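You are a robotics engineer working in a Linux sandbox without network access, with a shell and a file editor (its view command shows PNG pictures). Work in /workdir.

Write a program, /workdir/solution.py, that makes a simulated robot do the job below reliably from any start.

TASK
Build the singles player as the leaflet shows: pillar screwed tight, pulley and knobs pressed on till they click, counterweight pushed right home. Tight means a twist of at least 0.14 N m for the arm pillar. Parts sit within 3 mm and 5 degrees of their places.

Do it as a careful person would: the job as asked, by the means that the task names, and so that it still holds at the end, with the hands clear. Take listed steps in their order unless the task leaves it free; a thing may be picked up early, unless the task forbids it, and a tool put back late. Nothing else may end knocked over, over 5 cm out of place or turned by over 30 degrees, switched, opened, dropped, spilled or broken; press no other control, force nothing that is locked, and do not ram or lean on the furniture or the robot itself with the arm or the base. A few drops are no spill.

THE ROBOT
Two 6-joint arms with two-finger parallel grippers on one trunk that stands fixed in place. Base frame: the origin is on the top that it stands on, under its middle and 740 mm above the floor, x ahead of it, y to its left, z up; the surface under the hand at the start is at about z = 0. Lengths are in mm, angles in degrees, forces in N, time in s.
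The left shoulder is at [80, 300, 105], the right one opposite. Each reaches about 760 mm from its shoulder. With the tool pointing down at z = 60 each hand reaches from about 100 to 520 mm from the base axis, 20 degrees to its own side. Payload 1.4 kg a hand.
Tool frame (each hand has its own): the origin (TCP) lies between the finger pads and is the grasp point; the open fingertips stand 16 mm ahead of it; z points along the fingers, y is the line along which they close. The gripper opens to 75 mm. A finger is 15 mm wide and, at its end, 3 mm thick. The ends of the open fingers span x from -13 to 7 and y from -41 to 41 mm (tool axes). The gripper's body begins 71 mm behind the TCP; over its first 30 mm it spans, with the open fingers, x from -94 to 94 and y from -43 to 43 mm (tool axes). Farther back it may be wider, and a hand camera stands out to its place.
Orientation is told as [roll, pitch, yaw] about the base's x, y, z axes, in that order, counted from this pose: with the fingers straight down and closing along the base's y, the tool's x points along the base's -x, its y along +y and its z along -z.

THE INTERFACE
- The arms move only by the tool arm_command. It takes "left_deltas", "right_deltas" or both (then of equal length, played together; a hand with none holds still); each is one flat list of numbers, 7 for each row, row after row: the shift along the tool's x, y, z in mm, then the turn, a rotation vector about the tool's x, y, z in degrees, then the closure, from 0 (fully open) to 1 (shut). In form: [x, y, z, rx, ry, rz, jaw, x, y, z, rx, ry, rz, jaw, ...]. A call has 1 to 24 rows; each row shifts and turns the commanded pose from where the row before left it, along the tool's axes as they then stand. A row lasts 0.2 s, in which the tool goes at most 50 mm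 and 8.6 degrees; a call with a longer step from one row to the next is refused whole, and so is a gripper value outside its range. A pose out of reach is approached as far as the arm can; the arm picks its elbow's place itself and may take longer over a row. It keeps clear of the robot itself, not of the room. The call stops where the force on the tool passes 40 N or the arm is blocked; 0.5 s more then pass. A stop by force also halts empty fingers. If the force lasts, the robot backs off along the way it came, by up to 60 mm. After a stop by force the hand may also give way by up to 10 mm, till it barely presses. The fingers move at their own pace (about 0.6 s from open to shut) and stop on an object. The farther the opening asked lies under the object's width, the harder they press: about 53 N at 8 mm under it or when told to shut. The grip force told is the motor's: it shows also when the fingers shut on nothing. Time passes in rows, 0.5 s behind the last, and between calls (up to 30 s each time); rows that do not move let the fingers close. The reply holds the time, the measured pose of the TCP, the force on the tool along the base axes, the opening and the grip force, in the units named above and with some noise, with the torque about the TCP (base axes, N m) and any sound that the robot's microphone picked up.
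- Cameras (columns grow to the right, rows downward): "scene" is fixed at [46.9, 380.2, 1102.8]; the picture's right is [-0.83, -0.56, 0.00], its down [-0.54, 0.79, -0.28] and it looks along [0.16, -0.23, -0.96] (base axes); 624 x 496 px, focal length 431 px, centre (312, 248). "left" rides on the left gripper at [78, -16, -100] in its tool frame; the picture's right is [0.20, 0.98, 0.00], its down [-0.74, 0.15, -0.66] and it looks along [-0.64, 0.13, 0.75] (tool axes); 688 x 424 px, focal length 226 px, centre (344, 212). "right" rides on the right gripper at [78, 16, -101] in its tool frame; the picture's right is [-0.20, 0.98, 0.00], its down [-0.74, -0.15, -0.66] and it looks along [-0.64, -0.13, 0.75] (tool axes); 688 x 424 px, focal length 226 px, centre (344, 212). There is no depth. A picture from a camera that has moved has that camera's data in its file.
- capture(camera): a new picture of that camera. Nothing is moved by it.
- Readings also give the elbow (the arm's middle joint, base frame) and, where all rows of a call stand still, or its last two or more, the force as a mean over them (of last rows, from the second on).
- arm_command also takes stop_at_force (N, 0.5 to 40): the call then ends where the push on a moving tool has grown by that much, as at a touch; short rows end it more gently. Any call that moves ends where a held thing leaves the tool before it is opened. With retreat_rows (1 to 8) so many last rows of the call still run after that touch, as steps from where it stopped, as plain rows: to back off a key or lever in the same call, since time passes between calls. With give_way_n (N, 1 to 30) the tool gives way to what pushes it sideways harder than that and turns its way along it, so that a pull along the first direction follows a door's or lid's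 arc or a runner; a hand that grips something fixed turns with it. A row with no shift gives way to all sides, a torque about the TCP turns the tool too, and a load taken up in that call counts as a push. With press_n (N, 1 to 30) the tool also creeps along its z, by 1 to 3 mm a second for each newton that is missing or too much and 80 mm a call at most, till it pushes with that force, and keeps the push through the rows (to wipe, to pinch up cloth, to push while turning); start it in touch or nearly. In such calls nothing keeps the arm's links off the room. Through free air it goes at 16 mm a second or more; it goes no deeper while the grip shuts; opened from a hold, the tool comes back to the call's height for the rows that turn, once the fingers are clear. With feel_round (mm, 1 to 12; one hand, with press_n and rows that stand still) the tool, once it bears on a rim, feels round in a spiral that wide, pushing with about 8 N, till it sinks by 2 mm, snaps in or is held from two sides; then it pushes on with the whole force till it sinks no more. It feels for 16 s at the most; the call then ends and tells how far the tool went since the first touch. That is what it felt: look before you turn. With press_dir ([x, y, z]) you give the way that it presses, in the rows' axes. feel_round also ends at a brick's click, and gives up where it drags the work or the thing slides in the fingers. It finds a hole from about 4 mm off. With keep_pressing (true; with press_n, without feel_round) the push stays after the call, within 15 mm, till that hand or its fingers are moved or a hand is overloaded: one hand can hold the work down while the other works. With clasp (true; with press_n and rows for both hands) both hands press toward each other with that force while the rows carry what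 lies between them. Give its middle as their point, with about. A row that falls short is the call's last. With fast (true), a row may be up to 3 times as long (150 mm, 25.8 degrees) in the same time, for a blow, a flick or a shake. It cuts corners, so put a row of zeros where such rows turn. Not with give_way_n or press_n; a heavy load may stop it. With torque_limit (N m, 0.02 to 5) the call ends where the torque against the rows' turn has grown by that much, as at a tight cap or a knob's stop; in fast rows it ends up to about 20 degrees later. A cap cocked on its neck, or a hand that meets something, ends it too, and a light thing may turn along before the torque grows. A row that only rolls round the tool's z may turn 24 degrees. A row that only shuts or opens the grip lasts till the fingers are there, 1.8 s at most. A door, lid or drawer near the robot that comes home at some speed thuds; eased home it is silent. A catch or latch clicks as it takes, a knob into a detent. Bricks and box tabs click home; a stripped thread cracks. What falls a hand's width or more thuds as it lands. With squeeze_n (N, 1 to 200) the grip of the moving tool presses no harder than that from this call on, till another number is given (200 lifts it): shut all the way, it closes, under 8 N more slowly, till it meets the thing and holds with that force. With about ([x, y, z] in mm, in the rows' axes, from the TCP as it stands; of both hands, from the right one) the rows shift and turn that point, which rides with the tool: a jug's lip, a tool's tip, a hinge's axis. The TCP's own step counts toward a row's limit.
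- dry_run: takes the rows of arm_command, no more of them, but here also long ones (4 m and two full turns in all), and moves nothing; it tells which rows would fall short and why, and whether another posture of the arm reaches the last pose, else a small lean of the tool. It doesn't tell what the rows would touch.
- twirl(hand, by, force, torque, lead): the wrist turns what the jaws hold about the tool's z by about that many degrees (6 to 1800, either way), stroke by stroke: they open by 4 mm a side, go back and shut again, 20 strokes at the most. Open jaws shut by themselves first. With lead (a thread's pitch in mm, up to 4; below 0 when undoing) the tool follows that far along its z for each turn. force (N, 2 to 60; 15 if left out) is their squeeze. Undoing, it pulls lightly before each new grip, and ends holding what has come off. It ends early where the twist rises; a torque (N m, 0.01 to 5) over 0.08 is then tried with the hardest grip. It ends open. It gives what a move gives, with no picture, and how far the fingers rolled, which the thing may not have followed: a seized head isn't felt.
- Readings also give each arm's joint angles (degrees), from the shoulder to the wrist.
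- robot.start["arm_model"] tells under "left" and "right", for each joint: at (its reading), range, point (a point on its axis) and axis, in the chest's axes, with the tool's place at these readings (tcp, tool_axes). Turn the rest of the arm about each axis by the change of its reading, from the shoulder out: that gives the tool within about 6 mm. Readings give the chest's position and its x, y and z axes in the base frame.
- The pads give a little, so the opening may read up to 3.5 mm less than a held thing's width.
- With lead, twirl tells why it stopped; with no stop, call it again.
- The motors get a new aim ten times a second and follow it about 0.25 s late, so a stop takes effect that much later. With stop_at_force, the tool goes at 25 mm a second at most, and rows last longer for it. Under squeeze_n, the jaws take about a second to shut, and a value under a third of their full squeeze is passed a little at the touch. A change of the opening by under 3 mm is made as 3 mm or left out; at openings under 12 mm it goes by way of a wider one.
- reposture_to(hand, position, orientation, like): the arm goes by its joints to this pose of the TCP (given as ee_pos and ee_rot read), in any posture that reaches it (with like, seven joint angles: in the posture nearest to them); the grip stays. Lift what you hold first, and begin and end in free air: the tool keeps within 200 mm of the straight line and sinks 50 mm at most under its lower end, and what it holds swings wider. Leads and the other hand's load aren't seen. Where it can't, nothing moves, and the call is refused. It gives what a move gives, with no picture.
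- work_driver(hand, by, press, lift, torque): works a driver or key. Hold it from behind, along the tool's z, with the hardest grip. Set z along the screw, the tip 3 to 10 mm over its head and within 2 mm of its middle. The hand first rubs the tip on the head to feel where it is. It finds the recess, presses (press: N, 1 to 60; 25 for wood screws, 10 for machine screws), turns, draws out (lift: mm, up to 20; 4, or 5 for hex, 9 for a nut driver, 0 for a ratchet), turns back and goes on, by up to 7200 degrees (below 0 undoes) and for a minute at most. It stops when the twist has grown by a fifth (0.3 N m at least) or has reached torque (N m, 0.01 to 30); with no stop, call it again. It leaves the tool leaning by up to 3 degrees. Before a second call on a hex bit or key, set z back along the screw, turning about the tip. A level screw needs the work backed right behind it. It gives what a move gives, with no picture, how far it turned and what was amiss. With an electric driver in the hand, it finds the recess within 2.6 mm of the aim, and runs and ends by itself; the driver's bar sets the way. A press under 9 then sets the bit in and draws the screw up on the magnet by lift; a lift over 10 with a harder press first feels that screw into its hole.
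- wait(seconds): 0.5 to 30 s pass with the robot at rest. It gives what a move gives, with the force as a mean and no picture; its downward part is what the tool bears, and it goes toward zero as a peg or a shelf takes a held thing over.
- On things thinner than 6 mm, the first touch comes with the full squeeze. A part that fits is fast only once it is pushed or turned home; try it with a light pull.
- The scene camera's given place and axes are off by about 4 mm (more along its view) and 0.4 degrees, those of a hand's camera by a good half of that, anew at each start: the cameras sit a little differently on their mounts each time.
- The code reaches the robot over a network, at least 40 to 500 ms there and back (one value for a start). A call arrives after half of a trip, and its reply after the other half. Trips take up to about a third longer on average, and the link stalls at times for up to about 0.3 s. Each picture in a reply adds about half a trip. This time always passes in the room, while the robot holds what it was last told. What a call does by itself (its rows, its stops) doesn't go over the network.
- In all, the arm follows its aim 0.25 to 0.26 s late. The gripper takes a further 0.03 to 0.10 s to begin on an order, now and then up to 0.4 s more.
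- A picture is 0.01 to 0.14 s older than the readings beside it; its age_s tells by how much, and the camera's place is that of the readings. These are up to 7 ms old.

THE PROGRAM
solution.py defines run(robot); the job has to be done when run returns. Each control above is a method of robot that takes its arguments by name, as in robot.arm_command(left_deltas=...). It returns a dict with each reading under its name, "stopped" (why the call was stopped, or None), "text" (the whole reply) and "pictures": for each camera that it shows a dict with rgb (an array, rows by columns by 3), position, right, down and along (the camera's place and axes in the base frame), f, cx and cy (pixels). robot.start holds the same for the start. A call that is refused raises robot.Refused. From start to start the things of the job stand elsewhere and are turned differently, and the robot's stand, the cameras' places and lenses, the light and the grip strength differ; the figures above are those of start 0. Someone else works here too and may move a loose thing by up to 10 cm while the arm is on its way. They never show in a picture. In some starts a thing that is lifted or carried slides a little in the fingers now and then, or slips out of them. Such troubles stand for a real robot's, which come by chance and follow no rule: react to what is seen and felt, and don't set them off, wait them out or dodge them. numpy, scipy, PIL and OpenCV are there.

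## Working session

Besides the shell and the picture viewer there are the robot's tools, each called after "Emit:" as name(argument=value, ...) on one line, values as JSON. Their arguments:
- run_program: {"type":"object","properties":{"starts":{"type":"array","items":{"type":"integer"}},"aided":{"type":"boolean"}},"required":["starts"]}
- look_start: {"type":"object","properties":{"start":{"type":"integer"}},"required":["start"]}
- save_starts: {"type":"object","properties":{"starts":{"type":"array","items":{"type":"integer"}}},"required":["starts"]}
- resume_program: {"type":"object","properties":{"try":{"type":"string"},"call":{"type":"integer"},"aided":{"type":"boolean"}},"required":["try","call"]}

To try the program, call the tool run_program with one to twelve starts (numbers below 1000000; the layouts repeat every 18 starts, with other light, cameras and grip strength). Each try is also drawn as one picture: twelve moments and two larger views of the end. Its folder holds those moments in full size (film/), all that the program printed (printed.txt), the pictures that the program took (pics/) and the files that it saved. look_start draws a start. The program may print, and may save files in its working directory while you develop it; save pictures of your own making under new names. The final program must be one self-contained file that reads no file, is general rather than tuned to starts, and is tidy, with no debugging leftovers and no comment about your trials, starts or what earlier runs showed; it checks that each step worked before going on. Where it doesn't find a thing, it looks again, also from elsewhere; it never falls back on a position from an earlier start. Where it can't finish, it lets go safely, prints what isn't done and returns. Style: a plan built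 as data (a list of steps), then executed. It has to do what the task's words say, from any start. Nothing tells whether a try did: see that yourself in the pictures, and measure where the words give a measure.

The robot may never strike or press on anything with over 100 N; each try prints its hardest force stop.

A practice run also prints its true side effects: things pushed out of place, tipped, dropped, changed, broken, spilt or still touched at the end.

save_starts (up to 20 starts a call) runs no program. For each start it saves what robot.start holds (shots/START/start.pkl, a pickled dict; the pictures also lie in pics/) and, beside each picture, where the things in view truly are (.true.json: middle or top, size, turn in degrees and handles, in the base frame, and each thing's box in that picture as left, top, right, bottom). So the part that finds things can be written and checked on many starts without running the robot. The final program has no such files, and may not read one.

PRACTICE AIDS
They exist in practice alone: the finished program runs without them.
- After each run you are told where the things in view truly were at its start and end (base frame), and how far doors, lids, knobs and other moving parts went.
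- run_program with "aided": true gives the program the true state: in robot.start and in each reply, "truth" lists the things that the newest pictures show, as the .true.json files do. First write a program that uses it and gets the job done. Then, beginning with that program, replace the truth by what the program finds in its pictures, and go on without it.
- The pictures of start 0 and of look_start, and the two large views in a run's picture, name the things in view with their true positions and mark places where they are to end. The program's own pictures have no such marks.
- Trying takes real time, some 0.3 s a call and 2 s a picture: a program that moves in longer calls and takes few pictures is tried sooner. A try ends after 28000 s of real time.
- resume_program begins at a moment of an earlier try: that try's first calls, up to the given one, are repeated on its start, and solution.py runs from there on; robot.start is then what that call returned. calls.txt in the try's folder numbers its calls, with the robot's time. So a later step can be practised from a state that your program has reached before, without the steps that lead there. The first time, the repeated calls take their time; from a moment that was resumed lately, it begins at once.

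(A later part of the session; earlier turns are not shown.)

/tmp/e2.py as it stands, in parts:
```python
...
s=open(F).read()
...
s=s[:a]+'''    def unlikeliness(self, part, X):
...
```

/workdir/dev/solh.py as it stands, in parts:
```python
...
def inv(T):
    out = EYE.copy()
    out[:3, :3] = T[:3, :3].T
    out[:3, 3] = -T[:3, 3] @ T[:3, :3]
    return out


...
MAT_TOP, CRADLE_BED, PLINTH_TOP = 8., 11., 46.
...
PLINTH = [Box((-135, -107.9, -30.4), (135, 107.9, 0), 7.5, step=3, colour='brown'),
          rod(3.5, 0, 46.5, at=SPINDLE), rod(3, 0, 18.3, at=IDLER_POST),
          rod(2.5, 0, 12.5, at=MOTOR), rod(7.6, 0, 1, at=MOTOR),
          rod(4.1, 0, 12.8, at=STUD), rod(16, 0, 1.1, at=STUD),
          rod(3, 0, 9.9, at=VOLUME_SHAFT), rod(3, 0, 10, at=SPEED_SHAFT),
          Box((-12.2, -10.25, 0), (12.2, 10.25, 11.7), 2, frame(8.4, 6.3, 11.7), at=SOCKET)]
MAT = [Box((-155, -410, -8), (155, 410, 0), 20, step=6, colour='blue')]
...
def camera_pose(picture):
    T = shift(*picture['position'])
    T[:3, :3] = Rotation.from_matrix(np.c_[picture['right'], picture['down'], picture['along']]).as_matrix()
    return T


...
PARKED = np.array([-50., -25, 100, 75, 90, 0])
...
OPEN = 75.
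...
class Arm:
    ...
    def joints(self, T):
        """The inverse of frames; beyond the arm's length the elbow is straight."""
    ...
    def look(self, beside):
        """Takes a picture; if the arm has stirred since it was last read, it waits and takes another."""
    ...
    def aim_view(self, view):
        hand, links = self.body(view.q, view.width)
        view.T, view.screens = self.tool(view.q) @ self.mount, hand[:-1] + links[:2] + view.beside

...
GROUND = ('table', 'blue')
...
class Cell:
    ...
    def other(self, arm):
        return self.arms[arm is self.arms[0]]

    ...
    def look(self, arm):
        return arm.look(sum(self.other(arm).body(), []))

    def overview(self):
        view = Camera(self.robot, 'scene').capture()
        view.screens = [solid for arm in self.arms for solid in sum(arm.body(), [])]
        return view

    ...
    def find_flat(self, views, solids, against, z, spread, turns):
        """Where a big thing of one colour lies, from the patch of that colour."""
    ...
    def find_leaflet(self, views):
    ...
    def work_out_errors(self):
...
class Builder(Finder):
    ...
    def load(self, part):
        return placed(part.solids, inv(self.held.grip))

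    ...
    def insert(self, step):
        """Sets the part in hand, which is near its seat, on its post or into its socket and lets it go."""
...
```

```bash
cd /workdir; python3 - <<'E'
import cv2, numpy as np
t=[cv2.putText(cv2.imread(f'runs/043_start304/pics/{n}_left.png'),n,(8,24),0,.7,(0,255,255),2) for n in ('231','234','241','246','261','265')]
cv2.imwrite('dev/p304.png',np.vstack([np.hstack(t[i:i+2]) for i in (0,2,4)]))
E
cat dev/hook.py dev/log.py; echo ------; cat dev/opt_faithful.py; ls dev/*.py | tr '\n' ' '
```

```text
# ======== development hook
import pickle as _pk, time as _time
np.set_printoptions(suppress=True, precision=2, linewidth=200)
_LOG = []
def angle_between(a, b): return np.degrees(np.arccos(np.clip(unit(a) @ unit(b), -1, 1)))
def say(*a, end='\n', **k):
    t = ' '.join(map(str, a)) + end; _LOG.append(t)
    if ECHO: print(t, end='')
    else: open('log.txt', 'a').write(t)
ECHO = not __import__('os').path.exists('solution.py') or __name__ in ('solution', 'solh', '__main__')
class Spy:
    def __init__(s, robot):
        s.r = robot; s.start = robot.start; s.Refused = robot.Refused; s.log = []; s.cks = {}; s.n0 = 0; s.truth = {}; s.last = robot.start; s.t0 = _time.time()
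        s.note(robot.start)
    @property
    def n(s): return s.n0 + len(s.log)
    def checkpoint(s, c):
        arms = [{k: copy.deepcopy(v) for k, v in a.__dict__.items() if k not in ("robot", "camera_body", "camera", "sounds")} | dict(blues=[np.vstack(a.camera.samples)[::30]] * 12) for a in c.arms]
        s.cks[s.n] = dict(arms=arms, mat=c.mat, plinth=c.plinth, leaflet=c.leaflet, loose={p.name: X for p, X in c.loose.items()}, built=len(c.built), truth=copy.deepcopy(s.truth))
        say(f'== checkpoint {s.n}: built {len(c.built)}')
    def restore(s, folder, n, cls):
        ck = _pk.load(open(folder + '/data.pkl', 'rb'))['cks'][n]; s.n0 = n
        c = cls.__new__(cls); st = s.start; s.start = _pk.load(open('/workdir/shots/0/start.pkl', 'rb')); c.__init__(s); s.start = st
        for a, d in zip(c.arms, ck['arms']): a.__dict__.update(d); a.camera.samples = d['blues']
        c.mat, c.plinth, c.leaflet, c.built = ck['mat'], ck['plinth'], ck['leaflet'], PLAN[:ck['built']]
        c.loose = {p: ck['loose'][p.name] for p in PARTS if p.name in ck['loose']}; s.truth = ck['truth']
        if 't' not in s.last: s.last = dict(t=0)
        return c
    def note(s, r):
        for t in r.get('truth') or []: s.truth[t['name']] = t
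    def __getattr__(s, name):
        def call(**k):
            r = getattr(s.r, name)(**k); s.note(r)
            if 't' in r: s.last = r
            s.log.append((name, k, {a: b for a, b in r.items() if a != 'pictures'}, {c: {a: b for a, b in p.items() if a != 'rgb'} for c, p in r.get('pictures', {}).items()}))
            extra = [l for l in r['text'].split('\n') if not re.match(r'(t:|head|left_|right_|chest|left joints|right joints|stops so far)', l)]
            if r['stopped']: extra.append('STOPPED ' + r['stopped'][:90])
            if extra and name not in ('capture', 'dry_run'): say(f'   [{s.n}]', name, *[f'{a}={b}' for a, b in k.items() if 'deltas' not in a and a != 'press_dir'], ':', ' | '.join(extra))
            return r
        return call
    def save(s, **more):
        _pk.dump(dict(log=s.log, cks=s.cks, n0=s.n0, start={a: b for a, b in s.start.items() if a != 'pictures'}, **more), open('data.pkl', 'wb'))
        print('calls', len(s.log), 'pictures', sum(l[0] == 'capture' for l in s.log), 'wall', round(_time.time() - s.t0), 'cpu', round(_time.process_time()), 'sim', s.last['t'])
def true_pose(part, t, cell):
    c = np.array(t['centre'], float); R = rz(t['yaw'])
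    if t['tilt'] > 60: R = R @ (rx(-90) if part is WEIGHT else ry(-90))
    elif t['tilt'] > 3:
        g = np.array([cell.on_mat(c + d) - cell.on_mat(c - d) for d in np.eye(3)[:2]]); R = rz(heading(g)) @ ry(-t['tilt'])
    P = dots_of(part.solids)
    return shift(*c) @ R @ shift(*-(P.min(0) + P.max(0)) / 2)
def true_fix(c, T):
    t = T['walnut plinth']; c.plinth = shift(*t['centre'][:2], PLINTH_TOP) @ rz(t['yaw'])
    t = T['counterweight']; t = T.get('blue work mat', dict(centre=[t['centre'][0], t['centre'][1] + 275])); c.mat = shift(*t['centre'][:2], MAT_TOP)
    t = T.get('singles player leaflet', dict(centre=[t['centre'][0] + 280, t['centre'][1]], yaw=-90)); c.leaflet = shift(*t['centre'][:2]) @ rz(t['yaw'] + 90) @ shift(-96)
class Replay:
    """Gives back the replies of an earlier try."""
    class Refused(Exception): pass
    def __init__(s, folder, n=0):
        import glob
        d = _pk.load(open(folder + '/data.pkl', 'rb')); s.log = d['log']; s.i = n - d['n0']; s.folder = folder
        files = sorted(glob.glob(folder + '/pics/*.png'), key=lambda f: int(f.split('/')[-1].split('_')[0]))
        s.start = dict(d['start'], pictures={})
        for f in files:
            if f.split('/')[-1].startswith('000_'):
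                import json; s.start['pictures'][f.split('_')[-1][:-4]] = dict({k: np.array(v) for k, v in json.load(open(f[:-3] + 'json')).items()}, rgb=cv2.imread(f)[..., ::-1].copy())
        shots = [i for i, l in enumerate(s.log) if l[0] == 'capture']
        s.files = dict(zip(shots, files[len(files) - len(shots):]))
    def __getattr__(s, name):
        def call(**k):
            if s.i >= len(s.log): raise SystemExit('end of log')
            n, _, r, pics = s.log[s.i]
            if n != name: raise SystemExit(f'diverged at {s.i}: {name} for {n}')
            r = dict(r, pictures={c: dict(p, rgb=cv2.imread(s.files[s.i])[..., ::-1].copy()) for c, p in pics.items()}); s.i += 1
            return r
        return call


def _r(x, n=1): return np.round(np.asarray(x, float), n) + 0
def _true(c, part, extra=False):
    T = c.robot.truth; t = T.get(part.name)
    if not t or 'walnut plinth' not in T: return ''
    p = T['walnut plinth']; P = shift(*p['centre'][:2], PLINTH_TOP) @ rz(p['yaw'])
    seat = P @ _SEATS[part.name]; D = dots_of(part.solids)
    rel = np.array(t['centre']) - move(seat, (D.min(0) + D.max(0)) / 2)
    return f" TRUE {t['centre'] if norm(rel) > 70 else 'rel' + str(_r(rel @ seat[:3, :3]))} yaw {t['yaw']} tilt {t['tilt']}" + (f" plinth {p['centre'][:2]} {p['yaw']}" if extra else '')
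_SEATS = {s.part.name: s.seat for s in PLAN}
def _line(c, what, *a): say(f'[{c.robot.n} t{c.robot.last["t"]:.0f}] {what}', *a)
def _wrap(cls, name):
    def deco(after):
        f = getattr(cls, name)
        def g(self, *a, **k):
            r = f(self, *a, **k); after(self, r, *a, **k); return r
        setattr(cls, name, g)
    return deco
_M = []; _T = []
_fit = fit
_F = []
def fit(*a, **k):
    r = _fit(*a, **k); _F.append(r); del _F[:-12]; return r
@_wrap(Finder, 'rated')
def _(c, r, views, part, seen, screens): _M.append((r, seen.support))
_study0 = Finder.study
def _study(c, view, part):
    X = c.loose[part]; _M.clear()
    try: _study0(c, view, part)
    finally: _line(c, 'study', part.name.split()[-1], 'merit', _r(max(_M), 2), 'change', _r(offset(part, c.loose[part], X)) if part in c.loose else 'GONE', 'at', _r(part.middle(c.loose.get(part, X)), 0), round(angle_between(c.loose.get(part, X)[:3, 2], UP)), _true(c, part))
Finder.study = _study
@_wrap(Finder, 'find')
def _(c, r, part, views, chart, hint=None): _line(c, 'find', part.name, len(views), _r(r.merit, 2), *([_r(part.middle(r.pose), 0), round(angle_between(r.pose[:3, 2], UP))] if r.merit else []), _true(c, part))
@_wrap(Builder, 'inspect')
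def _(c, r, view, part, screens=()):
    T = c.held.arm.tool(view.q); _line(c, '  held', 'sup', _r(r.support, 2), r.count, 'slid', _r(untwist(inv(T) @ r.pose @ c.taken.grip)), _true(c, part) if screens else '')
_seat0 = Builder.sight_seat
def _seat(c, view, step, screens):
    P = c.plinth; _F.clear(); r = None
    try: r = _seat0(c, view, step, screens); return r
    finally: _line(c, '  seat', 'sup', _r([f.support for f in _F], 2), _r(untwist(inv(P @ step.seat) @ r)) if r is not None else 'GONE')
Builder.sight_seat = _seat
_check0 = Builder.check
def _check(c, step, arm):
    _M.clear(); r = None
    try: r = _check0(c, step, arm); return r
    finally: _line(c, 'check', step.part.name.split()[-1], 'merit', _r(max(_M or [0]), 2), _r(offset(step.part, *r)) if r else 'GONE', 'fast', c.fast, _true(c, step.part, True))
Builder.check = _check
@_wrap(Builder, 'grasp')
def _(c, r, part, hold): _line(c, 'grasp', hold.arm.name, 'lean', round(angle_between(-hold.tool[:3, 2], UP)), 'width', _r(hold.arm.width - hold.width), 'miss', _r(untwist(inv(hold.tool) @ hold.arm.tool())))
@_wrap(Arm, 'push')
def _(a, r, goal, way, most, beyond=1.5): say(f'    [{a.robot.n}] push', most, 'short', _r(r), 'miss', _r(untwist(inv(goal) @ a.tool())), 'f', a.robot.last[a.name + '_force'], *a.sounds)
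@_wrap(Arm, 'creep')
def _(a, r, goal, way, until):
    m = (a.tool() - goal)[:3, 3]; s = -m @ way; say(f'    [{a.robot.n}] creep', until, r, 'short', _r(s), 'lateral', _r((m + s * way) @ goal[:3, :3]), 'rot', _r(untwist(inv(goal) @ a.tool())[3:]))
@_wrap(Builder, 'enter')
def _(c, r, step, goal, way): _line(c, 'enter', _r(r), 'of', step.travel)
@_wrap(Builder, 'stroke')
def _(c, r, hold, seat, span, squeeze, torque, pace): _line(c, 'stroke', span, squeeze, torque, '->', r[0], r[1], *([c.look(hold.arm) and _true(c, PILLAR, True)] if LOOKS and squeeze > 50 else []))
@_wrap(Builder, 'squeeze')
def _(c, r, step): _line(c, 'squeezed', c.fast)
@_wrap(Arm, 'grip')
def _(a, r, width, **k):
    if k.get('squeeze_n') == 45: say('    width', a.width)
@_wrap(Planner, 'next_carry')
def _(p, r, X): _line(p.cell, 'plan', p.part.name, r[0].arm.name, 'final' if r[2] else 'to ' + str(_r(r[1].pose[:3, 3], 0)), 'cost', _r([r[0].cost, r[1].cost]), 'q', _r(r[0].arm.solve(r[0].tool), 0), _r(r[0].arm.solve(r[1].tool), 0))
_recover0 = Builder.recover
def _recover(c, step, trouble):
    _line(c, 'TROUBLE', step.part.name, trouble); _T.append(1); 'purpose' not in str(trouble) and len(_T) < 14 and print('T', c.robot.n, step.part.name.split()[-1], trouble); _recover0(c, step, trouble)
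    if c.robot.last['t'] - c.t0 > CAP: raise _Skip
class _Skip(Exception): pass
CAP = 700
Builder.recover = _recover
_carry0 = Builder.carry_out
def _carry(c, step):
    c.robot.checkpoint(c); c.t0 = c.robot.last['t']
    if step.part is WEIGHT and PLAN[8] not in c.built or step.part is TONE_ARM and not (PLAN[6] in c.built and PLAN[7] in c.built) or c.t0 > 2600: return print('LEFT OUT', step.part.name)
    try: _carry0(c, step)
    except (_Skip, Trouble) as e:
        print('FAILED', step.part.name, e); say('FAILED', step.part.name, e)
        if c.held: raise Trouble('held')
Builder.carry_out = _carry
_prepare0 = Builder.prepare
def _prepare(c):
    if RESUME:
        d = c.robot.restore(*RESUME, Builder); c.__dict__.update(d.__dict__); PLAN[:] = PLAN[len(c.built):]; return
    _prepare0(c); T = c.robot.truth
    if 'walnut plinth' in T:
        p = T['walnut plinth']; G = c.plinth @ inv(shift(*p['centre'][:2], PLINTH_TOP) @ rz(p['yaw']))
        say('gauge', untwist(inv(c.plinth) @ G @ c.plinth), *[_r(a.errors) for a in c.arms])
    if STEPS: PLAN[:] = [PLAN[i] for i in STEPS]
Builder.prepare = _prepare
STEPS = RESUME = None
LOOKS = True
_run = run
def run(robot):
    spy = Spy(robot)
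    try: _run(spy)
    finally:
        if not isinstance(robot, Replay): spy.save()
------
LOOKS = False
CAP = 5000
dev/ba.py dev/ch.py dev/ci.py dev/cj.py dev/ck.py dev/cl.py dev/clean_037.py dev/clean_042.py dev/cmp9.py dev/crop.py dev/d1.py dev/d2.py dev/d3.py dev/d4.py dev/d5.py dev/d6.py dev/d7.py dev/d8.py dev/d9.py dev/dc.py dev/dc2.py dev/dc3.py dev/dc4.py dev/de.py dev/de2.py dev/de3.py dev/de4.py dev/de5.py dev/de6.py dev/de7.py dev/dims.py dev/dl.py dev/dm.py dev/dn.py dev/dq.py dev/drop.py dev/drop_rest.py dev/ds.py dev/dsc.py dev/dt.py dev/dt2.py dev/dt3.py dev/du.py dev/dv.py dev/dw.py dev/dx.py dev/e1.py dev/ed.py dev/el.py dev/fall.py dev/fk.py dev/fk2.py dev/fr.py dev/gy.py dev/gz.py dev/h_job_old.py dev/hit.py dev/hit2.py dev/hit3.py dev/hit4.py dev/hit5.py dev/hit6.py dev/hook.py dev/hov.py dev/jl.py dev/k1.py dev/k2.py dev/k3.py dev/kin.py dev/kv.py dev/kw.py dev/kx.py dev/l3.py dev/l4.py dev/l5.py dev/l6.py dev/l7.py dev/l8.py dev/lg.py dev/lg2.py dev/lg3.py dev/lg4.py dev/lg5.py dev/lib0.py dev/lib1.py dev/lint.py dev/log.py dev/ly.py dev/oa.py dev/opt.py dev/opt_faithful.py dev/pl.py dev/probe.py dev/probe2.py dev/probe3.py dev/prof.py dev/pu.py dev/pv.py dev/pz.py dev/r1.py dev/r2.py dev/r3.py dev/r4.py dev/r5.py dev/rect.py dev/rp.py dev/s1.py dev/s10.py dev/s2.py dev/s3.py dev/s4.py dev/s5.py dev/s6.py dev/s7.py dev/s8.py dev/s9.py dev/sb0.py dev/sb1.py dev/sb2.py dev/sb3.py dev/sb4.py dev/sb5.py dev/sb6.py dev/sheet.py dev/sol.py dev/solh.py dev/st.py dev/st0.py dev/st1.py dev/st2.py dev/sum.py dev/survey.py dev/sv.py dev/sw.py dev/t1.py dev/t10.py dev/t11.py dev/t2.py dev/t3.py dev/t4.py dev/t5.py dev/t6.py dev/t7.py dev/t8.py dev/t9.py dev/tj.py dev/tr.py dev/v74.py dev/v85.py dev/v85b.py dev/v85c.py dev/vis1.py dev/w3.py dev/why.py dev/why2.py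 dev/x1.py dev/x2.py dev/x3.py dev/x4.py dev/x5.py dev/x6.py 
```

View /workdir/dev/p304.png

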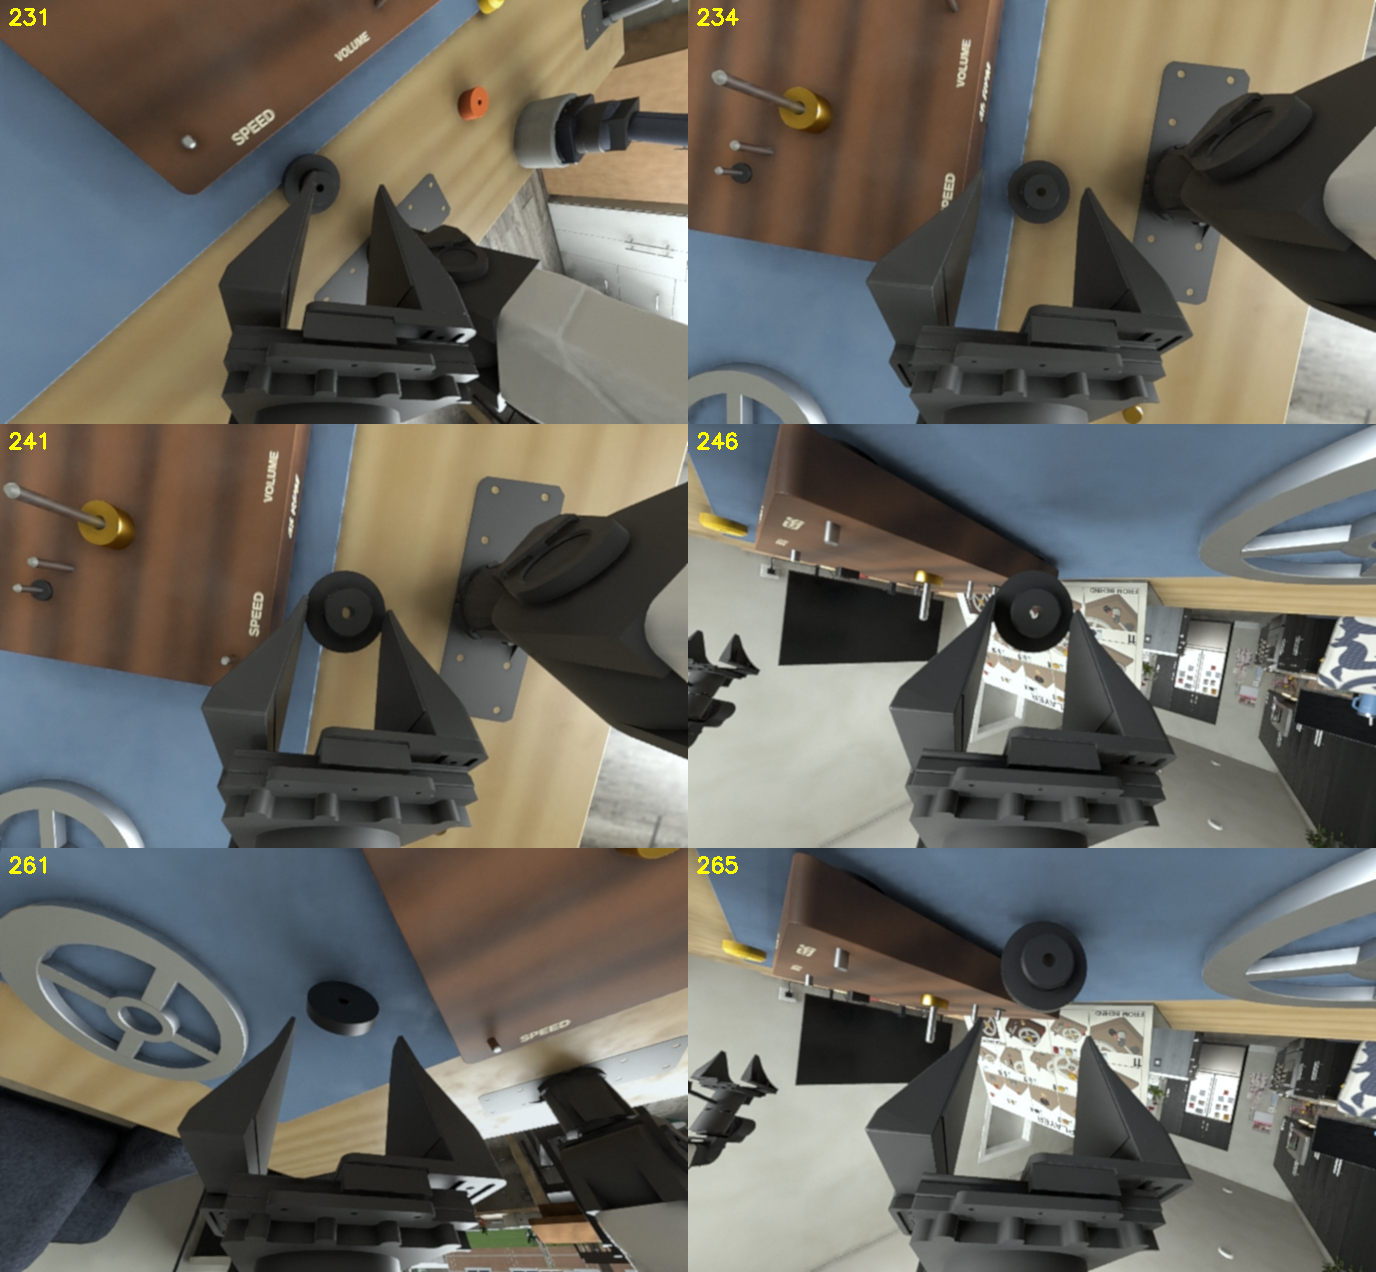

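```bash
cd /workdir; sed -n 1,160p src/f_find.py; grep -n "def untilted" -A14 src/*.py
```

```text
# ---------------------------------------------------------------- finding the loose parts

SEARCH_ORDER = [PLATTER, TONE_ARM, HUB, ADAPTER, IDLER, BEARING, VOLUME_KNOB, SPEED_KNOB, PULLEY, REST, WEIGHT, PILLAR]
Pattern = namedtuple('Pattern', 'ways steps levels colours weights')
Find = namedtuple('Find', 'merit pose support')
MERIT = attrgetter('merit')
PLAUSIBLE, SURE = .56, .77      # merits of a find


def samples(solids, heights):
    """Points at these heights in the solids, which count for their colours, and round them, which count against."""
    dots = dots_of(solids)
    spans = (np.arange(low - 8, high + 8, 2.) for low, high in zip(dots.min(0)[:2], dots.max(0)))
    grid = np.array(list(itertools.product(*spans, heights)))
    gaps = np.array([solid.gap(grid) for solid in solids])
    colours = np.array([NAMES.index(solid.colour) for solid in solids])[gaps.argmin(0)]
    zones, present, rows = ((gaps.min(0) < -1, 1), (abs(gaps.min(0) - 5.5) < 2, -.7)), np.unique(colours), []
    for colour, (where, weight) in itertools.product(present, zones):
        points = np.random.default_rng(0).permutation(grid[where & (colours == colour)])[:80]
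        rows += [(*point, colour, weight / len(points) / len(present)) for point in points]
    rows = np.array(rows)
    return rows[:, :3], rows[:, 3].astype(int), rows[:, 4]


class Chart:
    """The colours that the pictures agree on, on a grid at two heights over the ground."""
    PITCH, LEVELS = 2.5, (4., 12.)

    def __init__(self, cell, views, spots):
        self.corner = spots.min(0)[:2] - 110
        counts = ((np.ptp(spots, axis=0)[:2] + 220) / self.PITCH).astype(int)
        flat = self.corner + self.PITCH * np.moveaxis(np.indices(counts), 0, -1)
        floor = np.dstack([flat, cell.ground(np.dstack([flat, 0 * flat[..., 0]]))])
        self.points = np.array([floor + level * UP for level in self.LEVELS])
        points, screens = self.points.reshape(-1, 3), cell.fixtures()
        votes = np.zeros((len(points), len(NAMES)), np.float32)
        on_table = (abs(points[:, 1] - cell.mat[1, 3]) < TABLE_END) & (points[:, 0] > -55)
        for view in views:
            near = np.flatnonzero(on_table & (norm(points - view.eye) < 600))
            near = near[view.sees(points[near], screens)]
            u, v = view.pixels(points[near]).round().astype(int).T
            votes[near, view.names[v, u]] += np.square(300 / norm(points[near] - view.eye))
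        self.shares = (votes @ LIKENESS / (votes.sum(1, keepdims=True) + .1)).reshape(*self.points.shape[:3], -1)

    def blank(self, solids):
        """Wipes out what these solids account for."""
        for solid in solids:
            near = norm(self.points - solid.centre) < solid.radius + 4
            near[near] = solid.gap(self.points[near]) < 4
            self.shares[near] = 0

    def pattern(self, part, attitude):
        """The part's samples as steps on the grid, for each of its turns."""
        X = shift(*-part.middle(attitude)[:2], -part.lowest(attitude)) @ attitude
        points, colours, weights = samples(placed(part.solids, X), self.LEVELS)
        turns = [rz(yaw) for yaw in part.yaws(attitude, 5 if part.folds else 15)]
        steps = np.array([np.round(move(T, points)[:, :2] / self.PITCH) for T in turns]).astype(int)
        return Pattern([T @ attitude for T in turns], steps, np.searchsorted(self.LEVELS, points[:, 2]), colours, weights)

    def rough_match(self, pattern):
        """How well the pattern matches at each cell, on average over its turns."""
        reach, match = abs(pattern.steps).max(), 0
        for level, colour in set(zip(pattern.levels, pattern.colours)):
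            own = (pattern.levels == level) & (pattern.colours == colour)
            kernel = np.zeros((2 * reach + 1,) * 2, np.float32)
            np.add.at(kernel, tuple(np.moveaxis(pattern.steps[:, own] + reach, -1, 0)), pattern.weights[own])
            match += cv2.filter2D(self.shares[level, ..., colour], -1, kernel, borderType=cv2.BORDER_CONSTANT)
        return match / len(pattern.ways)

    def best_turns(self, pattern, cells):
        """The turns of the pattern that match best at any of these cells, as (score, attitude, spot)."""
        at = np.clip(cells[:, None] + pattern.steps[:, None], 0, np.array(self.shares.shape[1:3]) - 1)
        scores = self.shares[pattern.levels, at[..., 0], at[..., 1], pattern.colours] @ pattern.weights
        best = scores.max(1)
        tops = [k for k in np.argsort(-best) if best[k] >= max(best[k - 1], best[(k + 1) % len(best)])][:3]
        return [(best[k], pattern.ways[k], self.corner + self.PITCH * cells[scores[k].argmax()]) for k in tops]

    def guesses(self, part):
        """The likeliest places of the part, each as a list of the attitudes and spots to try there."""
        patterns = [self.pattern(part, attitude) for attitude in part.attitudes()]
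        match = np.max([self.rough_match(pattern) for pattern in patterns], axis=0)
        peaks = np.argwhere((match == cv2.dilate(match, np.ones((11, 11)))) & (match > max(.02, .3 * match.max())))
        around, places = np.array(list(itertools.product(range(-3, 4), repeat=2))), []
        for peak in sorted(peaks, key=lambda peak: -match[tuple(peak)])[:30]:
            options = [option for pattern in patterns for option in self.best_turns(pattern, peak + around)]
            top = max(score for score, _, _ in options)
            places.append((top, [(way, spot) for score, way, spot in options if score > .7 * top]))
        return [options for top, options in sorted(places, key=lambda place: -place[0]) if top > .1]


class Finder(Cell):
    def open_spots(self):
        """A grid over the table, where a part might lie."""
        spots = np.array(list(itertools.product(range(-50, 560, 30), range(-570, 571, 30), [0.])))
        spots += np.c_[0 * spots[:, 0], self.mat[1, 3] + 0 * spots[:, 0], 0 * spots[:, 0]]
        spots[:, 2] = self.ground(spots) + 10
        return spots[np.min([solid.gap(spots) for solid in self.fixtures()], axis=0) > 6]

    def clearness(self, arm, q, spots):
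        """How well the arm's camera shows each spot from that posture, from 0 to 1."""
        camera = arm.tool(q) @ arm.mount
        rays = unmove(camera, spots)
        steep = (camera[2, 3] - spots[:, 2]) / norm(rays)
        worth = self.in_frame(camera, spots) * np.minimum(330 / norm(rays) * np.minimum(steep + .3, 1), 1) ** 3
        seen = np.flatnonzero(worth > .1)
        for solid in [*placed(PLINTH[:1], self.plinth), *MAST, *arm.body(q)[1][:2], self.other(arm).body(PARKED)[1][0]]:
            worth[seen] *= ~solid.hides(camera[:3, 3], spots[seen], 8)
        return worth

    def survey(self, spots, known=()):
        """Takes pictures till each spot has been seen well from two places, counting the known ones."""
        lack = 1.3 - sum(self.clearness(view.arm, view.q, spots) for view in known) * np.ones(len(spots))
        offers = [(arm, q, self.clearness(arm, q, spots)) for arm in self.arms for q, _ in self.lookouts(arm)]
        obstacles, chosen = {arm: self.obstacles(arm, parked=True) for arm in self.arms}, []
        while len(chosen) < 14:
            gains = [np.minimum(worth, np.maximum(lack, 0)) @ np.maximum(lack, 0) for _, _, worth in offers]
            if max(gains) < min(1.5, len(spots) / 20):
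                break
            arm, q, worth = offers.pop(np.argmax(gains))
            if self.room(arm, q, obstacles[arm], 45) >= 45 and not arm.cramped(q):
                chosen.append((arm, q))
                lack -= worth
        views = []
        for arm in self.arms:
            for q in sorted((q for own, q in chosen if own is arm), key=lambda q: q[0]):
                self.park(self.other(arm))
                self.travel(arm, q, margin=40)
                views.append(self.look(arm))
        return views

    def refind_plinth(self):
        """Finds the plinth after it has been moved."""
        was = self.plinth
        views = self.survey(move(was, [(x, y, 12) for x in range(-210, 211, 60) for y in range(-180, 181, 60)]))
        rough = self.find_flat(views, PLINTH, GROUND, PLINTH_TOP, (30, 30, 20), heading(was[:, 0]) + np.r_[-60, 0, 60])
        model = PLINTH + placed(self.assembly(), inv(was))
        self.plinth = max((fit(views, model, rough @ rz(yaw), FLAT) for yaw in (0, 180)), key=SUPPORT).pose

    def rated(self, views, part, seen, screens):
        """A fit's merit, by the part's edges and by its colours."""
        contrasts = [view.contrast(placed(part.solids, seen.pose), screens) for view in views]
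        contrasts = [value for value in contrasts if value is not None]
        return .65 * seen.support + .35 * np.mean(contrasts) if contrasts and seen.count >= 40 else 0.

    def unlikeliness(self, part, X):
        """What speaks against a pose: that the part is in something, reaches into the mat or overhangs it too far."""
        dots, middle = dots_of(placed(part.solids, X)), part.middle(X)
        if min(solid.gap(middle) for solid in self.things(part)) < -3:
            return 1.
        low = dots[dots[:, 2] < MAT_TOP - 2]
        amiss = self.on_mat(low).max() if len(low) else -self.on_mat(middle)
        plainer = X[2, 2] < -.5 and part is ADAPTER     # upside down it has fewer edges to show, so it fits too easily
        return .04 * np.clip(amiss - 1, 0, 5) + .03 * (X[2, 2] < .5) + .1 * plainer

    def settled(self, views, part, attitude, spot, rounds):
        """The part's best fit near the spot: lying flat, on either side of an edge, or leaning off it."""
        X, screens = self.laid(part, attitude, spot), self.things(part)

src/a_geom.py:113:def untilted(X):
src/a_geom.py-114-    """The turn of X, with its steepest axis set plumb."""
src/a_geom.py-115-    steepest = X[:3, np.argmax(abs(X[2, :3]))]
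src/a_geom.py-116-    axis = np.cross(steepest * np.sign(steepest[2]), UP)
src/a_geom.py-117-    return twist(np.r_[0, 0, 0, unit(axis) * np.degrees(np.arcsin(norm(axis)))]) @ shift(*-X[:3, 3]) @ X
src/a_geom.py-118-
src/a_geom.py-119-
src/a_geom.py-120-def dotted(lines, step):
src/a_geom.py-121-    """Points along straight lines, and the lines' direction at each."""
src/a_geom.py-122-    points, ways = [np.zeros((0, 3))], [np.zeros((0, 3))]
src/a_geom.py-123-    for a, b in lines:
src/a_geom.py-124-        a, b = np.asarray(a, float), np.asarray(b, float)
src/a_geom.py-125-        n = max(1, int(norm(b - a) / step))
src/a_geom.py-126-        points.append(a + (np.arange(n)[:, None] + .5) / n * (b - a))
src/a_geom.py-127-        ways.append(np.tile(unit(b - a), (n, 1)))
```

```bash
cd /workdir; cat src/c_sight.py; cat runs/043_start304/pics/234_left.json; echo; ls runs/043_start304/pics/*.png | xargs -n1 basename | tr '\n' ' '
```

```text
# ---------------------------------------------------------------- pictures and model fitting

COARSE = (7, 5, 3.5, 2.3, 1.5, 1, .7, .6)       # how far off, in pixels, an edge is looked for, round by round
FINE = COARSE[2:]
SUPPORT = attrgetter('support')

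# Colours as log(red / green), log(blue / green) and log(brightness / the mat's), with how far each strays.
COLOURS = {'table': ((.14, -.32, .1), (.055, .075, .28)),
           'blue': ((-.17, .17, 0), (.035, .035, .35)),
           'brown': ((.33, -.26, -.45), (.06, .08, .3)),
           'white': ((.02, -.04, .55), (.04, .06, .2)),
           'grey': ((-.01, 0, .05), (.05, .07, .28)),
           'black': ((-.02, .04, -1.1), (.07, .1, .4)),
           'red': ((1.05, -.07, -.25), (.25, .12, .35)),
           'orange': ((.65, -.58, -.1), (.12, .14, .35)),
           'yellow': ((.2, -1.15, -.2), (.12, .33, .55)),
           'cream': ((.06, -.22, .38), (.03, .05, .17))}
NAMES = list(COLOURS)
MISTAKEN = {('grey', 'white'): 1, ('grey', 'cream'): .5, ('grey', 'black'): .2, ('cream', 'white'): .9,
            ('cream', 'grey'): .3, ('black', 'grey'): .2, ('red', 'orange'): .3, ('orange', 'red'): .3}   # true, seen
LIKENESS = np.array([[MISTAKEN.get((true, seen), true == seen) for true in NAMES] for seen in NAMES], np.float32)


class Camera:
    """One of the robot's cameras; the mat's blue in its first pictures sets its white balance."""

    def __init__(self, robot, name):
        self.robot, self.name = robot, name
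        self.samples = []       # tones from where the mat is to be expected

    def capture(self):
        view = View(self.robot.capture(camera=self.name)['pictures'][self.name])
        view.names = self.colour_names(view)
        return view

    def mat_tone(self, view, tones):
        """How the mat looks to this camera: it is the bluest thing on the table in front of the robot."""
        if len(self.samples) < 12:
            v, u = np.mgrid[:view.size[1]:6, :view.size[0]:6].reshape(2, -1)
            rays = view.rays(np.c_[u, v])
            spots = view.eye - rays * view.eye[2] / np.minimum(rays[:, 2:], -.01)
            self.samples.append(tones[v, u][(abs(spots[:, :2] - (355, 0)) < (150, 550)).all(1)])
        samples = np.vstack(self.samples)
        blueness = samples[:, 1] - samples[:, 0]
        return np.median(samples[blueness > np.percentile(blueness, 95) - .12], axis=0)

    def colour_names(self, view):
        """The nearest of COLOURS for each pixel."""
        smooth = cv2.GaussianBlur(view.rgb.astype(np.float32), (0, 0), .6) + 4
        r, g, b = np.log(smooth).transpose(2, 0, 1)
        tones = np.dstack([r - g, b - g, np.log(smooth.mean(2))])
        tones -= np.float32(self.mat_tone(view, tones) - COLOURS['blue'][0])
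        misses = [np.square(norm((tones - np.float32(mean)) / np.float32(stray))) + 2 * np.log(stray).sum()
                  for mean, stray in COLOURS.values()]
        return np.where(smooth.min(2) > 224, NAMES.index('white'), np.argmin(misses, axis=0)).astype(np.uint8)


def camera_pose(picture):
    T = shift(*picture['position'])
    T[:3, :3] = Rotation.from_matrix(np.c_[picture['right'], picture['down'], picture['along']]).as_matrix()
    return T


class View:
    """A picture with its camera's pose and the parts of the robot that screen it."""

    def __init__(self, picture):
        self.rgb, self.T = picture['rgb'], camera_pose(picture)
        self.lab = cv2.cvtColor(self.rgb.astype(np.float32) / 255, cv2.COLOR_RGB2Lab)
        self.focal, self.centre = picture['f'], np.array([picture['cx'], picture['cy']]) - .5
        self.size = np.array(self.rgb.shape[1::-1])
        self.names, self.screens = None, []

    @property
    def eye(self):
        return self.T[:3, 3]

    def pixels(self, points):
        p = unmove(self.T, points)
        return self.centre + self.focal * p[..., :2] / np.maximum(p[..., 2:], 1e-3)

    def rays(self, pixels):
        flat = (pixels - self.centre) / self.focal
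        return np.concatenate([flat, np.ones_like(flat[..., :1])], -1) @ self.T[:3, :3].T

    def sees(self, points, screens=(), own=()):
        pixels = self.pixels(points)
        seen = np.flatnonzero(((pixels > 3) & (pixels < self.size - 4)).all(1))
        for solids, grow in ((own, 0), ([*self.screens, *screens], 1.3)):
            for solid in self.in_line(solids, points[seen]):
                seen = seen[~solid.hides(self.eye, points[seen], grow)]
        return np.bincount(seen, minlength=len(points)) > 0

    def in_line(self, solids, points):
        """Those solids that may lie between the eye and the points."""
        if not len(solids) or not len(points):
            return []
        to = np.array([solid.centre for solid in solids]) - self.eye
        middle = points.mean(0)
        ray = middle - self.eye
        share = np.clip(to @ ray / (ray @ ray), 0, 1)
        near = norm(to - share[:, None] * ray) < norm(points - middle).max() + 2 + np.array([s.radius for s in solids])
        return itertools.compress(solids, near)

    def evidence(self, colour, against, stride):
        """Far points behind a grid of pixels, with +1 where the colour shows and -1 where it plainly doesn't."""
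        v, u = np.mgrid[stride // 2:self.size[1]:stride, stride // 2:self.size[0]:stride].reshape(2, -1)
        names = self.names[v, u]
        votes = 1. * (names == NAMES.index(colour)) - np.isin(names, [NAMES.index(name) for name in against])
        far = self.eye + 3000 * self.rays(np.c_[u, v])
        on_table = TABLE.hides(self.eye, far) | (colour == 'white')
        keep = (votes != 0) & on_table & self.sees(self.eye + (far - self.eye) * .3)
        return far[keep], votes[keep]

    def contrast(self, solids, screens):
        """How much more the solids' colours show inside their outline than round it; None if they are out of sight."""
        dots = dots_of(solids)
        corners = self.pixels(dots)
        low, high = np.clip([corners.min(0) - 9, corners.max(0) + 9], 0, self.size - 1).astype(int)
        stride = int(np.sqrt(np.prod(high - low)) / 45) + 1
        v, u = np.mgrid[low[1]:high[1]:stride, low[0]:high[0]:stride].reshape(2, -1)
        rays, likeness = unit(self.rays(np.c_[u, v])), LIKENESS[self.names[v, u]]
        near, far = self.eye + rays * norm(dots.mean(0) - self.eye), self.eye + 3000 * rays
        inside, close, around = (np.array([solid.hides(self.eye, far, grow) for solid in solids]) for grow in (-1, 2, 7))
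        own = np.array([likeness[:, NAMES.index(solid.colour)] for solid in solids])
        shown = inside.any(0) & self.sees(near, screens)
        beside = around.any(0) & ~close.any(0) & self.sees(near)
        if shown.sum() < max(8, .3 * inside.any(0).sum()) or beside.sum() < 8:
            return None
        return (own * inside).max(0)[shown].mean() - (own * around).max(0)[beside].mean()

    def darkness(self, X, screens):
        """How much darker the middle of the face at X, which looks along -z, is than the rest; None if it is hidden."""
        points = move(X, np.vstack([circle(radius, 0, 8) for radius in (1, 2.5, 6)]))
        if unit(X[:3, 3] - self.eye) @ X[:3, 2] < .4 or not self.sees(points, screens).all():
            return None
        u, v = self.pixels(points).round().astype(int).T
        light = self.rgb[v, u].mean(1) + 4
        return 1 - np.sort(light[:16])[3] / np.median(light[16:])

    def steps(self, pixels, along, across, reach):
        """Where the colour steps, looking across an edge from each pixel, and how much each step counts."""
        offsets = np.arange(-reach - 1, reach + 1.01, .5)
        grid = pixels[:, None] + offsets[:, None] * across[:, None]
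        colours = sum(cv2.remap(self.lab, np.float32(grid + side * along[:, None]), None, cv2.INTER_CUBIC,
                                borderMode=cv2.BORDER_REPLICATE) for side in (-1, 0, 1)) / 3
        slope = norm((colours[:, 2:] - colours[:, :-2]) * (1, 1.5, 1.5))
        before, here, after = slope[:, :-2], slope[:, 1:-1], slope[:, 2:]
        peak = (here >= before) & (here > after) & (here > 1.5)
        where = offsets[2:-2] + peak * .25 * (before - after) / np.minimum(before - 2 * here + after, -1e-6)
        return where, peak * here ** 2.5 / (here ** 2 + 36)


@dataclass
class Fit:
    pose: np.ndarray
    support: float      # the share of the model's visible edges that the pictures show
    count: int          # how many points of its edges were in view
    info: np.ndarray    # how firmly the pictures fix the pose


def fit(views, solids, X, spread, about=None, rounds=COARSE, screens=(), swell=1e-4):
    """Moves a model from the pose X till its edges lie on those in the pictures.

    `spread` tells how far it may shift and turn along the axes of the frame `about`,
    and `swell` by what share the thing may look larger or smaller than its model.
    """
    about = shift(*move(X, solids[0].middle)) if about is None else about
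    prior, total, change = np.diag(1 / np.square([*spread, swell])), np.zeros(7), np.zeros(7)
    for blur in rounds:
        found, model = [], placed(solids, X)
        for view in views:
            points, ways = (np.vstack(a) for a in zip(*(solid.edges(view.eye) for solid in model)))
            seen = view.sees(points, screens, model)
            if seen.sum() < 5:
                continue
            points, pixels = points[seen], view.pixels(points[seen])
            along = unit(view.pixels(points + .1 * ways[seen]) - pixels)
            across = np.c_[-along[:, 1], along[:, 0]]
            p = unmove(view.T, points)
            pull = np.c_[across, -(across * p[:, :2]).sum(1) / p[:, 2]] * view.focal / p[:, 2:]
            pull = pull @ view.T[:3, :3].T
            growth = (pull * (points - move(X, solids[0].middle))).sum(1)
            pull = pull @ about[:3, :3]
            found.append((np.c_[pull, np.radians(np.cross(unmove(about, points), pull)), growth],
                          *view.steps(pixels, along, across, np.ceil(2.5 * blur))))
        if not found:
            return Fit(X, 0., 0, np.zeros((6, 6)))
        J, where, worth = (np.vstack(a) for a in zip(*found))
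        change[:6] = 0
        for _ in range(4):
            weights = worth * np.exp(-.5 * np.square((where - (J @ change)[:, None]) / blur))
            mass = weights.sum(1)
            sure = mass / (mass + .5)
            weighted = J.T * sure / (4 * blur ** 2)
            misses = (weights * where).sum(1) / (mass + 1e-9)
            change = np.linalg.solve(weighted @ J + prior, weighted @ misses - prior @ total)
        total[:6] += change[:6]
        X = about @ twist(change[:6]) @ inv(about) @ X
    return Fit(X, sure.mean(), len(sure), (weighted @ J)[:6, :6])


def best_of(score, start, spread, rounds=9, tries=50):
    """Where the score is highest, by a shrinking random search."""
    random = np.random.default_rng(0)
    best, spread = np.array([start], float), np.array(spread, float)
    for _ in range(rounds):
        guesses = np.vstack([best, best.mean(0) + spread * random.normal(size=(tries, len(spread)))])
        best = guesses[np.argsort([-score(guess) for guess in guesses])[:8]]
        spread = .4 * spread + .6 * best.std(0)
    return best[0]
{"position": [170.4, 329.7, 197.1], "right": [-0.9913, -0.126, -0.0385], "down": [-0.1282, 0.9899, 0.0604], "along": [0.0304, 0.0648, -0.9975], "f": 225.6, "cx": 344.0, "cy": 212.0, "age_s": 0.124}
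000_left.png 000_right.png 000_scene.png 005_left.png 008_right.png 010_left.png 013_right.png 015_left.png 018_right.png 019_scene.png 024_left.png 028_left.png 033_left.png 038_left.png 042_left.png 045_left.png 053_right.png 057_right.png 062_right.png 066_right.png 069_right.png 073_right.png 080_left.png 084_left.png 089_left.png 094_left.png 099_left.png 102_left.png 107_left.png 112_left.png 117_left.png 125_right.png 128_right.png 133_right.png 141_left.png 147_left.png 150_left.png 153_left.png 158_left.png 165_left.png 174_left.png 177_left.png 182_left.png 217_left.png 231_left.png 234_left.png 241_left.png 246_left.png 253_left.png 261_left.png 265_left.png 273_left.png 277_left.png 285_left.png 289_left.png 297_left.png 301_left.png 309_left.png 313_left.png 321_left.png 325_left.png 332_left.png 337_left.png 344_left.png 349_left.png 356_left.png 360_left.png 368_left.png 372_left.png 379_left.png 384_left.png 391_left.png 395_left.png 403_left.png 407_left.png 414_left.png 419_left.png 426_left.png 430_left.png 438_left.png 
```

```bash
cd /workdir; cat dev/fk2.py | head -50; ls runs/*/data.pkl | sed 's/_start.*//' | sort | uniq -c | tail -15; ls shots | tr '\n' ' '
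```

```text
from pv import *
import re
for s in (235,242,234,244,246,249):
    run=f'041_start{s}'; c,get,out,d=views_of(run); c.__class__=Builder
    log=open(f'/workdir/runs/{run}/log.txt').read().split('DROPPED')[1]
    for m in re.finditer(r'\[(\d+) t\d+\] (study|find) (?:arm )?rest (\d+)?.*?\[([^\]]*)\] (\d+)  TRUE \[(.*?)\] yaw (\S+)',log):
        n=int(m[1]); p=np.array(m[4].split(),float); t=np.array(m[6].split(','),float)
        ns=[k for k in sorted(out) if k<=n][-int(m[3] or 1):]; views=[get(k) for k in ns]
        att=ry(90) if round(p[2])%8==0 else rx(90)
        F=[c.settled(views,REST,rz(yaw)@att,p,COARSE) for yaw in range(0,360,30)]
        b=max(F,key=MERIT); o=max((f for f in F if f.pose[:3,2]@b.pose[:3,2]<-.8),key=MERIT)
        each=[round(c.settled([v],REST,untilted(b.pose),REST.middle(b.pose),COARSE).merit-c.settled([v],REST,untilted(o.pose),REST.middle(o.pose),COARSE).merit,2) for v in views]
        thr=[round(abs(unit(v.eye-p)@b.pose[:3,1]),2) for v in views]
        right=(REST.middle(b.pose)-t)@b.pose[:3,2]<(REST.middle(o.pose)-t)@o.pose[:3,2]
        print(s,n,m[2],'narrow' if att[2,0] else 'wide','best',round(b.merit,2),'flip',round(o.merit,2),'right' if right else 'WRONG',np.array(each),'through',np.array(thr))
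      4 runs/016
      9 runs/017
      9 runs/020
     12 runs/022
     12 runs/023
     12 runs/024
     12 runs/025
     12 runs/026
     12 runs/027
      2 runs/029
      2 runs/032
      3 runs/035
     12 runs/036
      1 runs/039
      8 runs/041
0 1 10 11 12 13 14 15 16 17 2 3 4 5 6 7 8 9 
```

Emit:
save_starts(starts=[304,268])

```text
shots/304: start.pkl, pics/000_scene.true.json, pics/000_right.true.json, pics/000_left.true.json
shots/268: start.pkl, pics/000_scene.true.json, pics/000_right.true.json, pics/000_left.true.json
```

```bash
cd /workdir; cat dev/pv.py; cat > dev/recon.py <<'E'
"""Rebuilds the views and the calibration of a clean (unlogged) try from its pictures."""
import sys, glob, json, pickle, os
sys.path.insert(0, '/workdir/dev')
from solh import *
def recon(run, start):
    num = lambda f: int(f.split('/')[-1].split('_')[0])
    files = {num(f): f for f in sorted(glob.glob(f'/workdir/runs/{run}/pics/*.png'), key=num) if num(f)}
    class Fake:
        Refused = Exception
        def capture(s, camera):
            f = s.file
            return dict(pictures={camera: dict({k: np.array(v) for k, v in json.load(open(f[:-3] + 'json')).items()}, rgb=cv2.imread(f)[..., ::-1].copy())})
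    r = Fake(); r.start = pickle.load(open(f'/workdir/shots/{start}/start.pkl', 'rb'))
    c = Builder(r)
    def get(n, width=OPEN):
        r.file = f = files[n]; name = f.split('_')[-1][:-4]
        if name == 'scene': return c.overview()
        arm = c.arms[name == 'right']
        T = camera_pose({k: np.array(v) for k, v in json.load(open(f[:-3] + 'json')).items()})
        arm.q, arm.width = arm.joints(T @ inv(arm.rated_mount)), width
        c.other(arm).q = PARKED.copy()
        return c.look(arm)
    ns = list(files)
    c.views = [get(n) for n in ns[:6]]; scene = get(ns[6])
    c.views += [get(n) for n in ns[7:19]]
    cachefile = f'/workdir/dev/recon_{run}.pkl'
    if os.path.exists(cachefile):
        c.mat, c.plinth, c.leaflet, d = pickle.load(open(cachefile, 'rb'))
        for a, (e, m) in zip(c.arms, d): a.errors, a.mount = e, m
        for v in c.views: v.arm.aim_view(v)
    else:
        views = [*c.views[:6], scene]
        c.mat = c.find_flat(views, MAT, ['table'], MAT_TOP, (25, 70, 4), (0,))
        c.plinth = c.find_flat(views, PLINTH, GROUND, PLINTH_TOP, (30, 30, 20), (0, 60, 120))
        c.find_leaflet(views); c.work_out_errors()
        pickle.dump((c.mat, c.plinth, c.leaflet, [(a.errors, a.mount) for a in c.arms]), open(cachefile, 'wb'))
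    return c, get, ns
E
```

```text
import sys;sys.path.insert(0,'/workdir/dev')
from solh import *
def views_of(folder):
    """{call: view with the calibrated pose}, truth after each call"""
    f='/workdir/runs/'+folder;R=Replay(f,_pk_load(f)['n0']);d=_pk_load(f)
    class F: start=__import__('pickle').load(open('/workdir/shots/0/start.pkl','rb'));Refused=Exception
    spy=Spy(F);c=spy.restore(f,min(d['cks']),Cell);T=dict(spy.truth);out={}
    for i,(n,k,r,p) in enumerate(d['log']):
        for t in r.get('truth') or []: T[t['name']]=t
        if 't' in r:
            for a in c.arms: a.take(r)
        if n=='capture' and k['camera']!='scene':
            arm=c.arms[k['camera']=='right'];out[i+1+d['n0']]=(arm,arm.q,arm.width,R.files[i],p[k['camera']],dict(T),c.other(arm).q)
    def get(n):
        arm,q,w,file,p,T,q2=out[n];rgb=cv2.imread(file)[...,::-1].copy();v=View(dict(p,rgb=rgb));v.names=arm.camera.colour_names(v);v.arm,v.q,v.width,v.truth=arm,q,w,T;v.beside=sum(c.other(arm).body(q2),[]);arm.aim_view(v);return v
    return c,get,out,d
def _pk_load(f): return __import__('pickle').load(open(f+'/data.pkl','rb'))
def tile(v,solids,centre,half=45,sc=5,draw=True):
    u=v.pixels(centre[None])[0].round().astype(int);o=u-half
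    im=cv2.resize(np.pad(v.rgb[...,::-1],((200,200),(200,200),(0,0)))[o[1]+200:o[1]+200+2*half,o[0]+200:o[0]+200+2*half],None,fx=sc,fy=sc,interpolation=cv2.INTER_CUBIC)
    if draw:
        P=np.vstack([s.edges(v.eye)[0] for s in solids]);P=P[v.sees(P,(),solids)]
        for x,y in (v.pixels(P)-o+.5)*sc-.5: cv2.circle(im,(int(round(x)),int(round(y))),1,(0,255,0),-1)
    return im
def sheet(ims,n=4):
    h=max(i.shape[0] for i in ims);w=max(i.shape[1] for i in ims)
    ims=[np.pad(i,((0,h-i.shape[0]),(0,w-i.shape[1]),(0,0))) for i in ims];ims+=[0*ims[0]]*(-len(ims)%n)
    cv2.imwrite('/workdir/dev/v.png',np.vstack([np.hstack(ims[i:i+n]) for i in range(0,len(ims),n)]))
def seat_of(v,c,part):
    f=fit([v],PLINTH,c.plinth,(5,5,4,1,1,1.5));return f.pose@PLAN[PARTS.index(part)].seat
```

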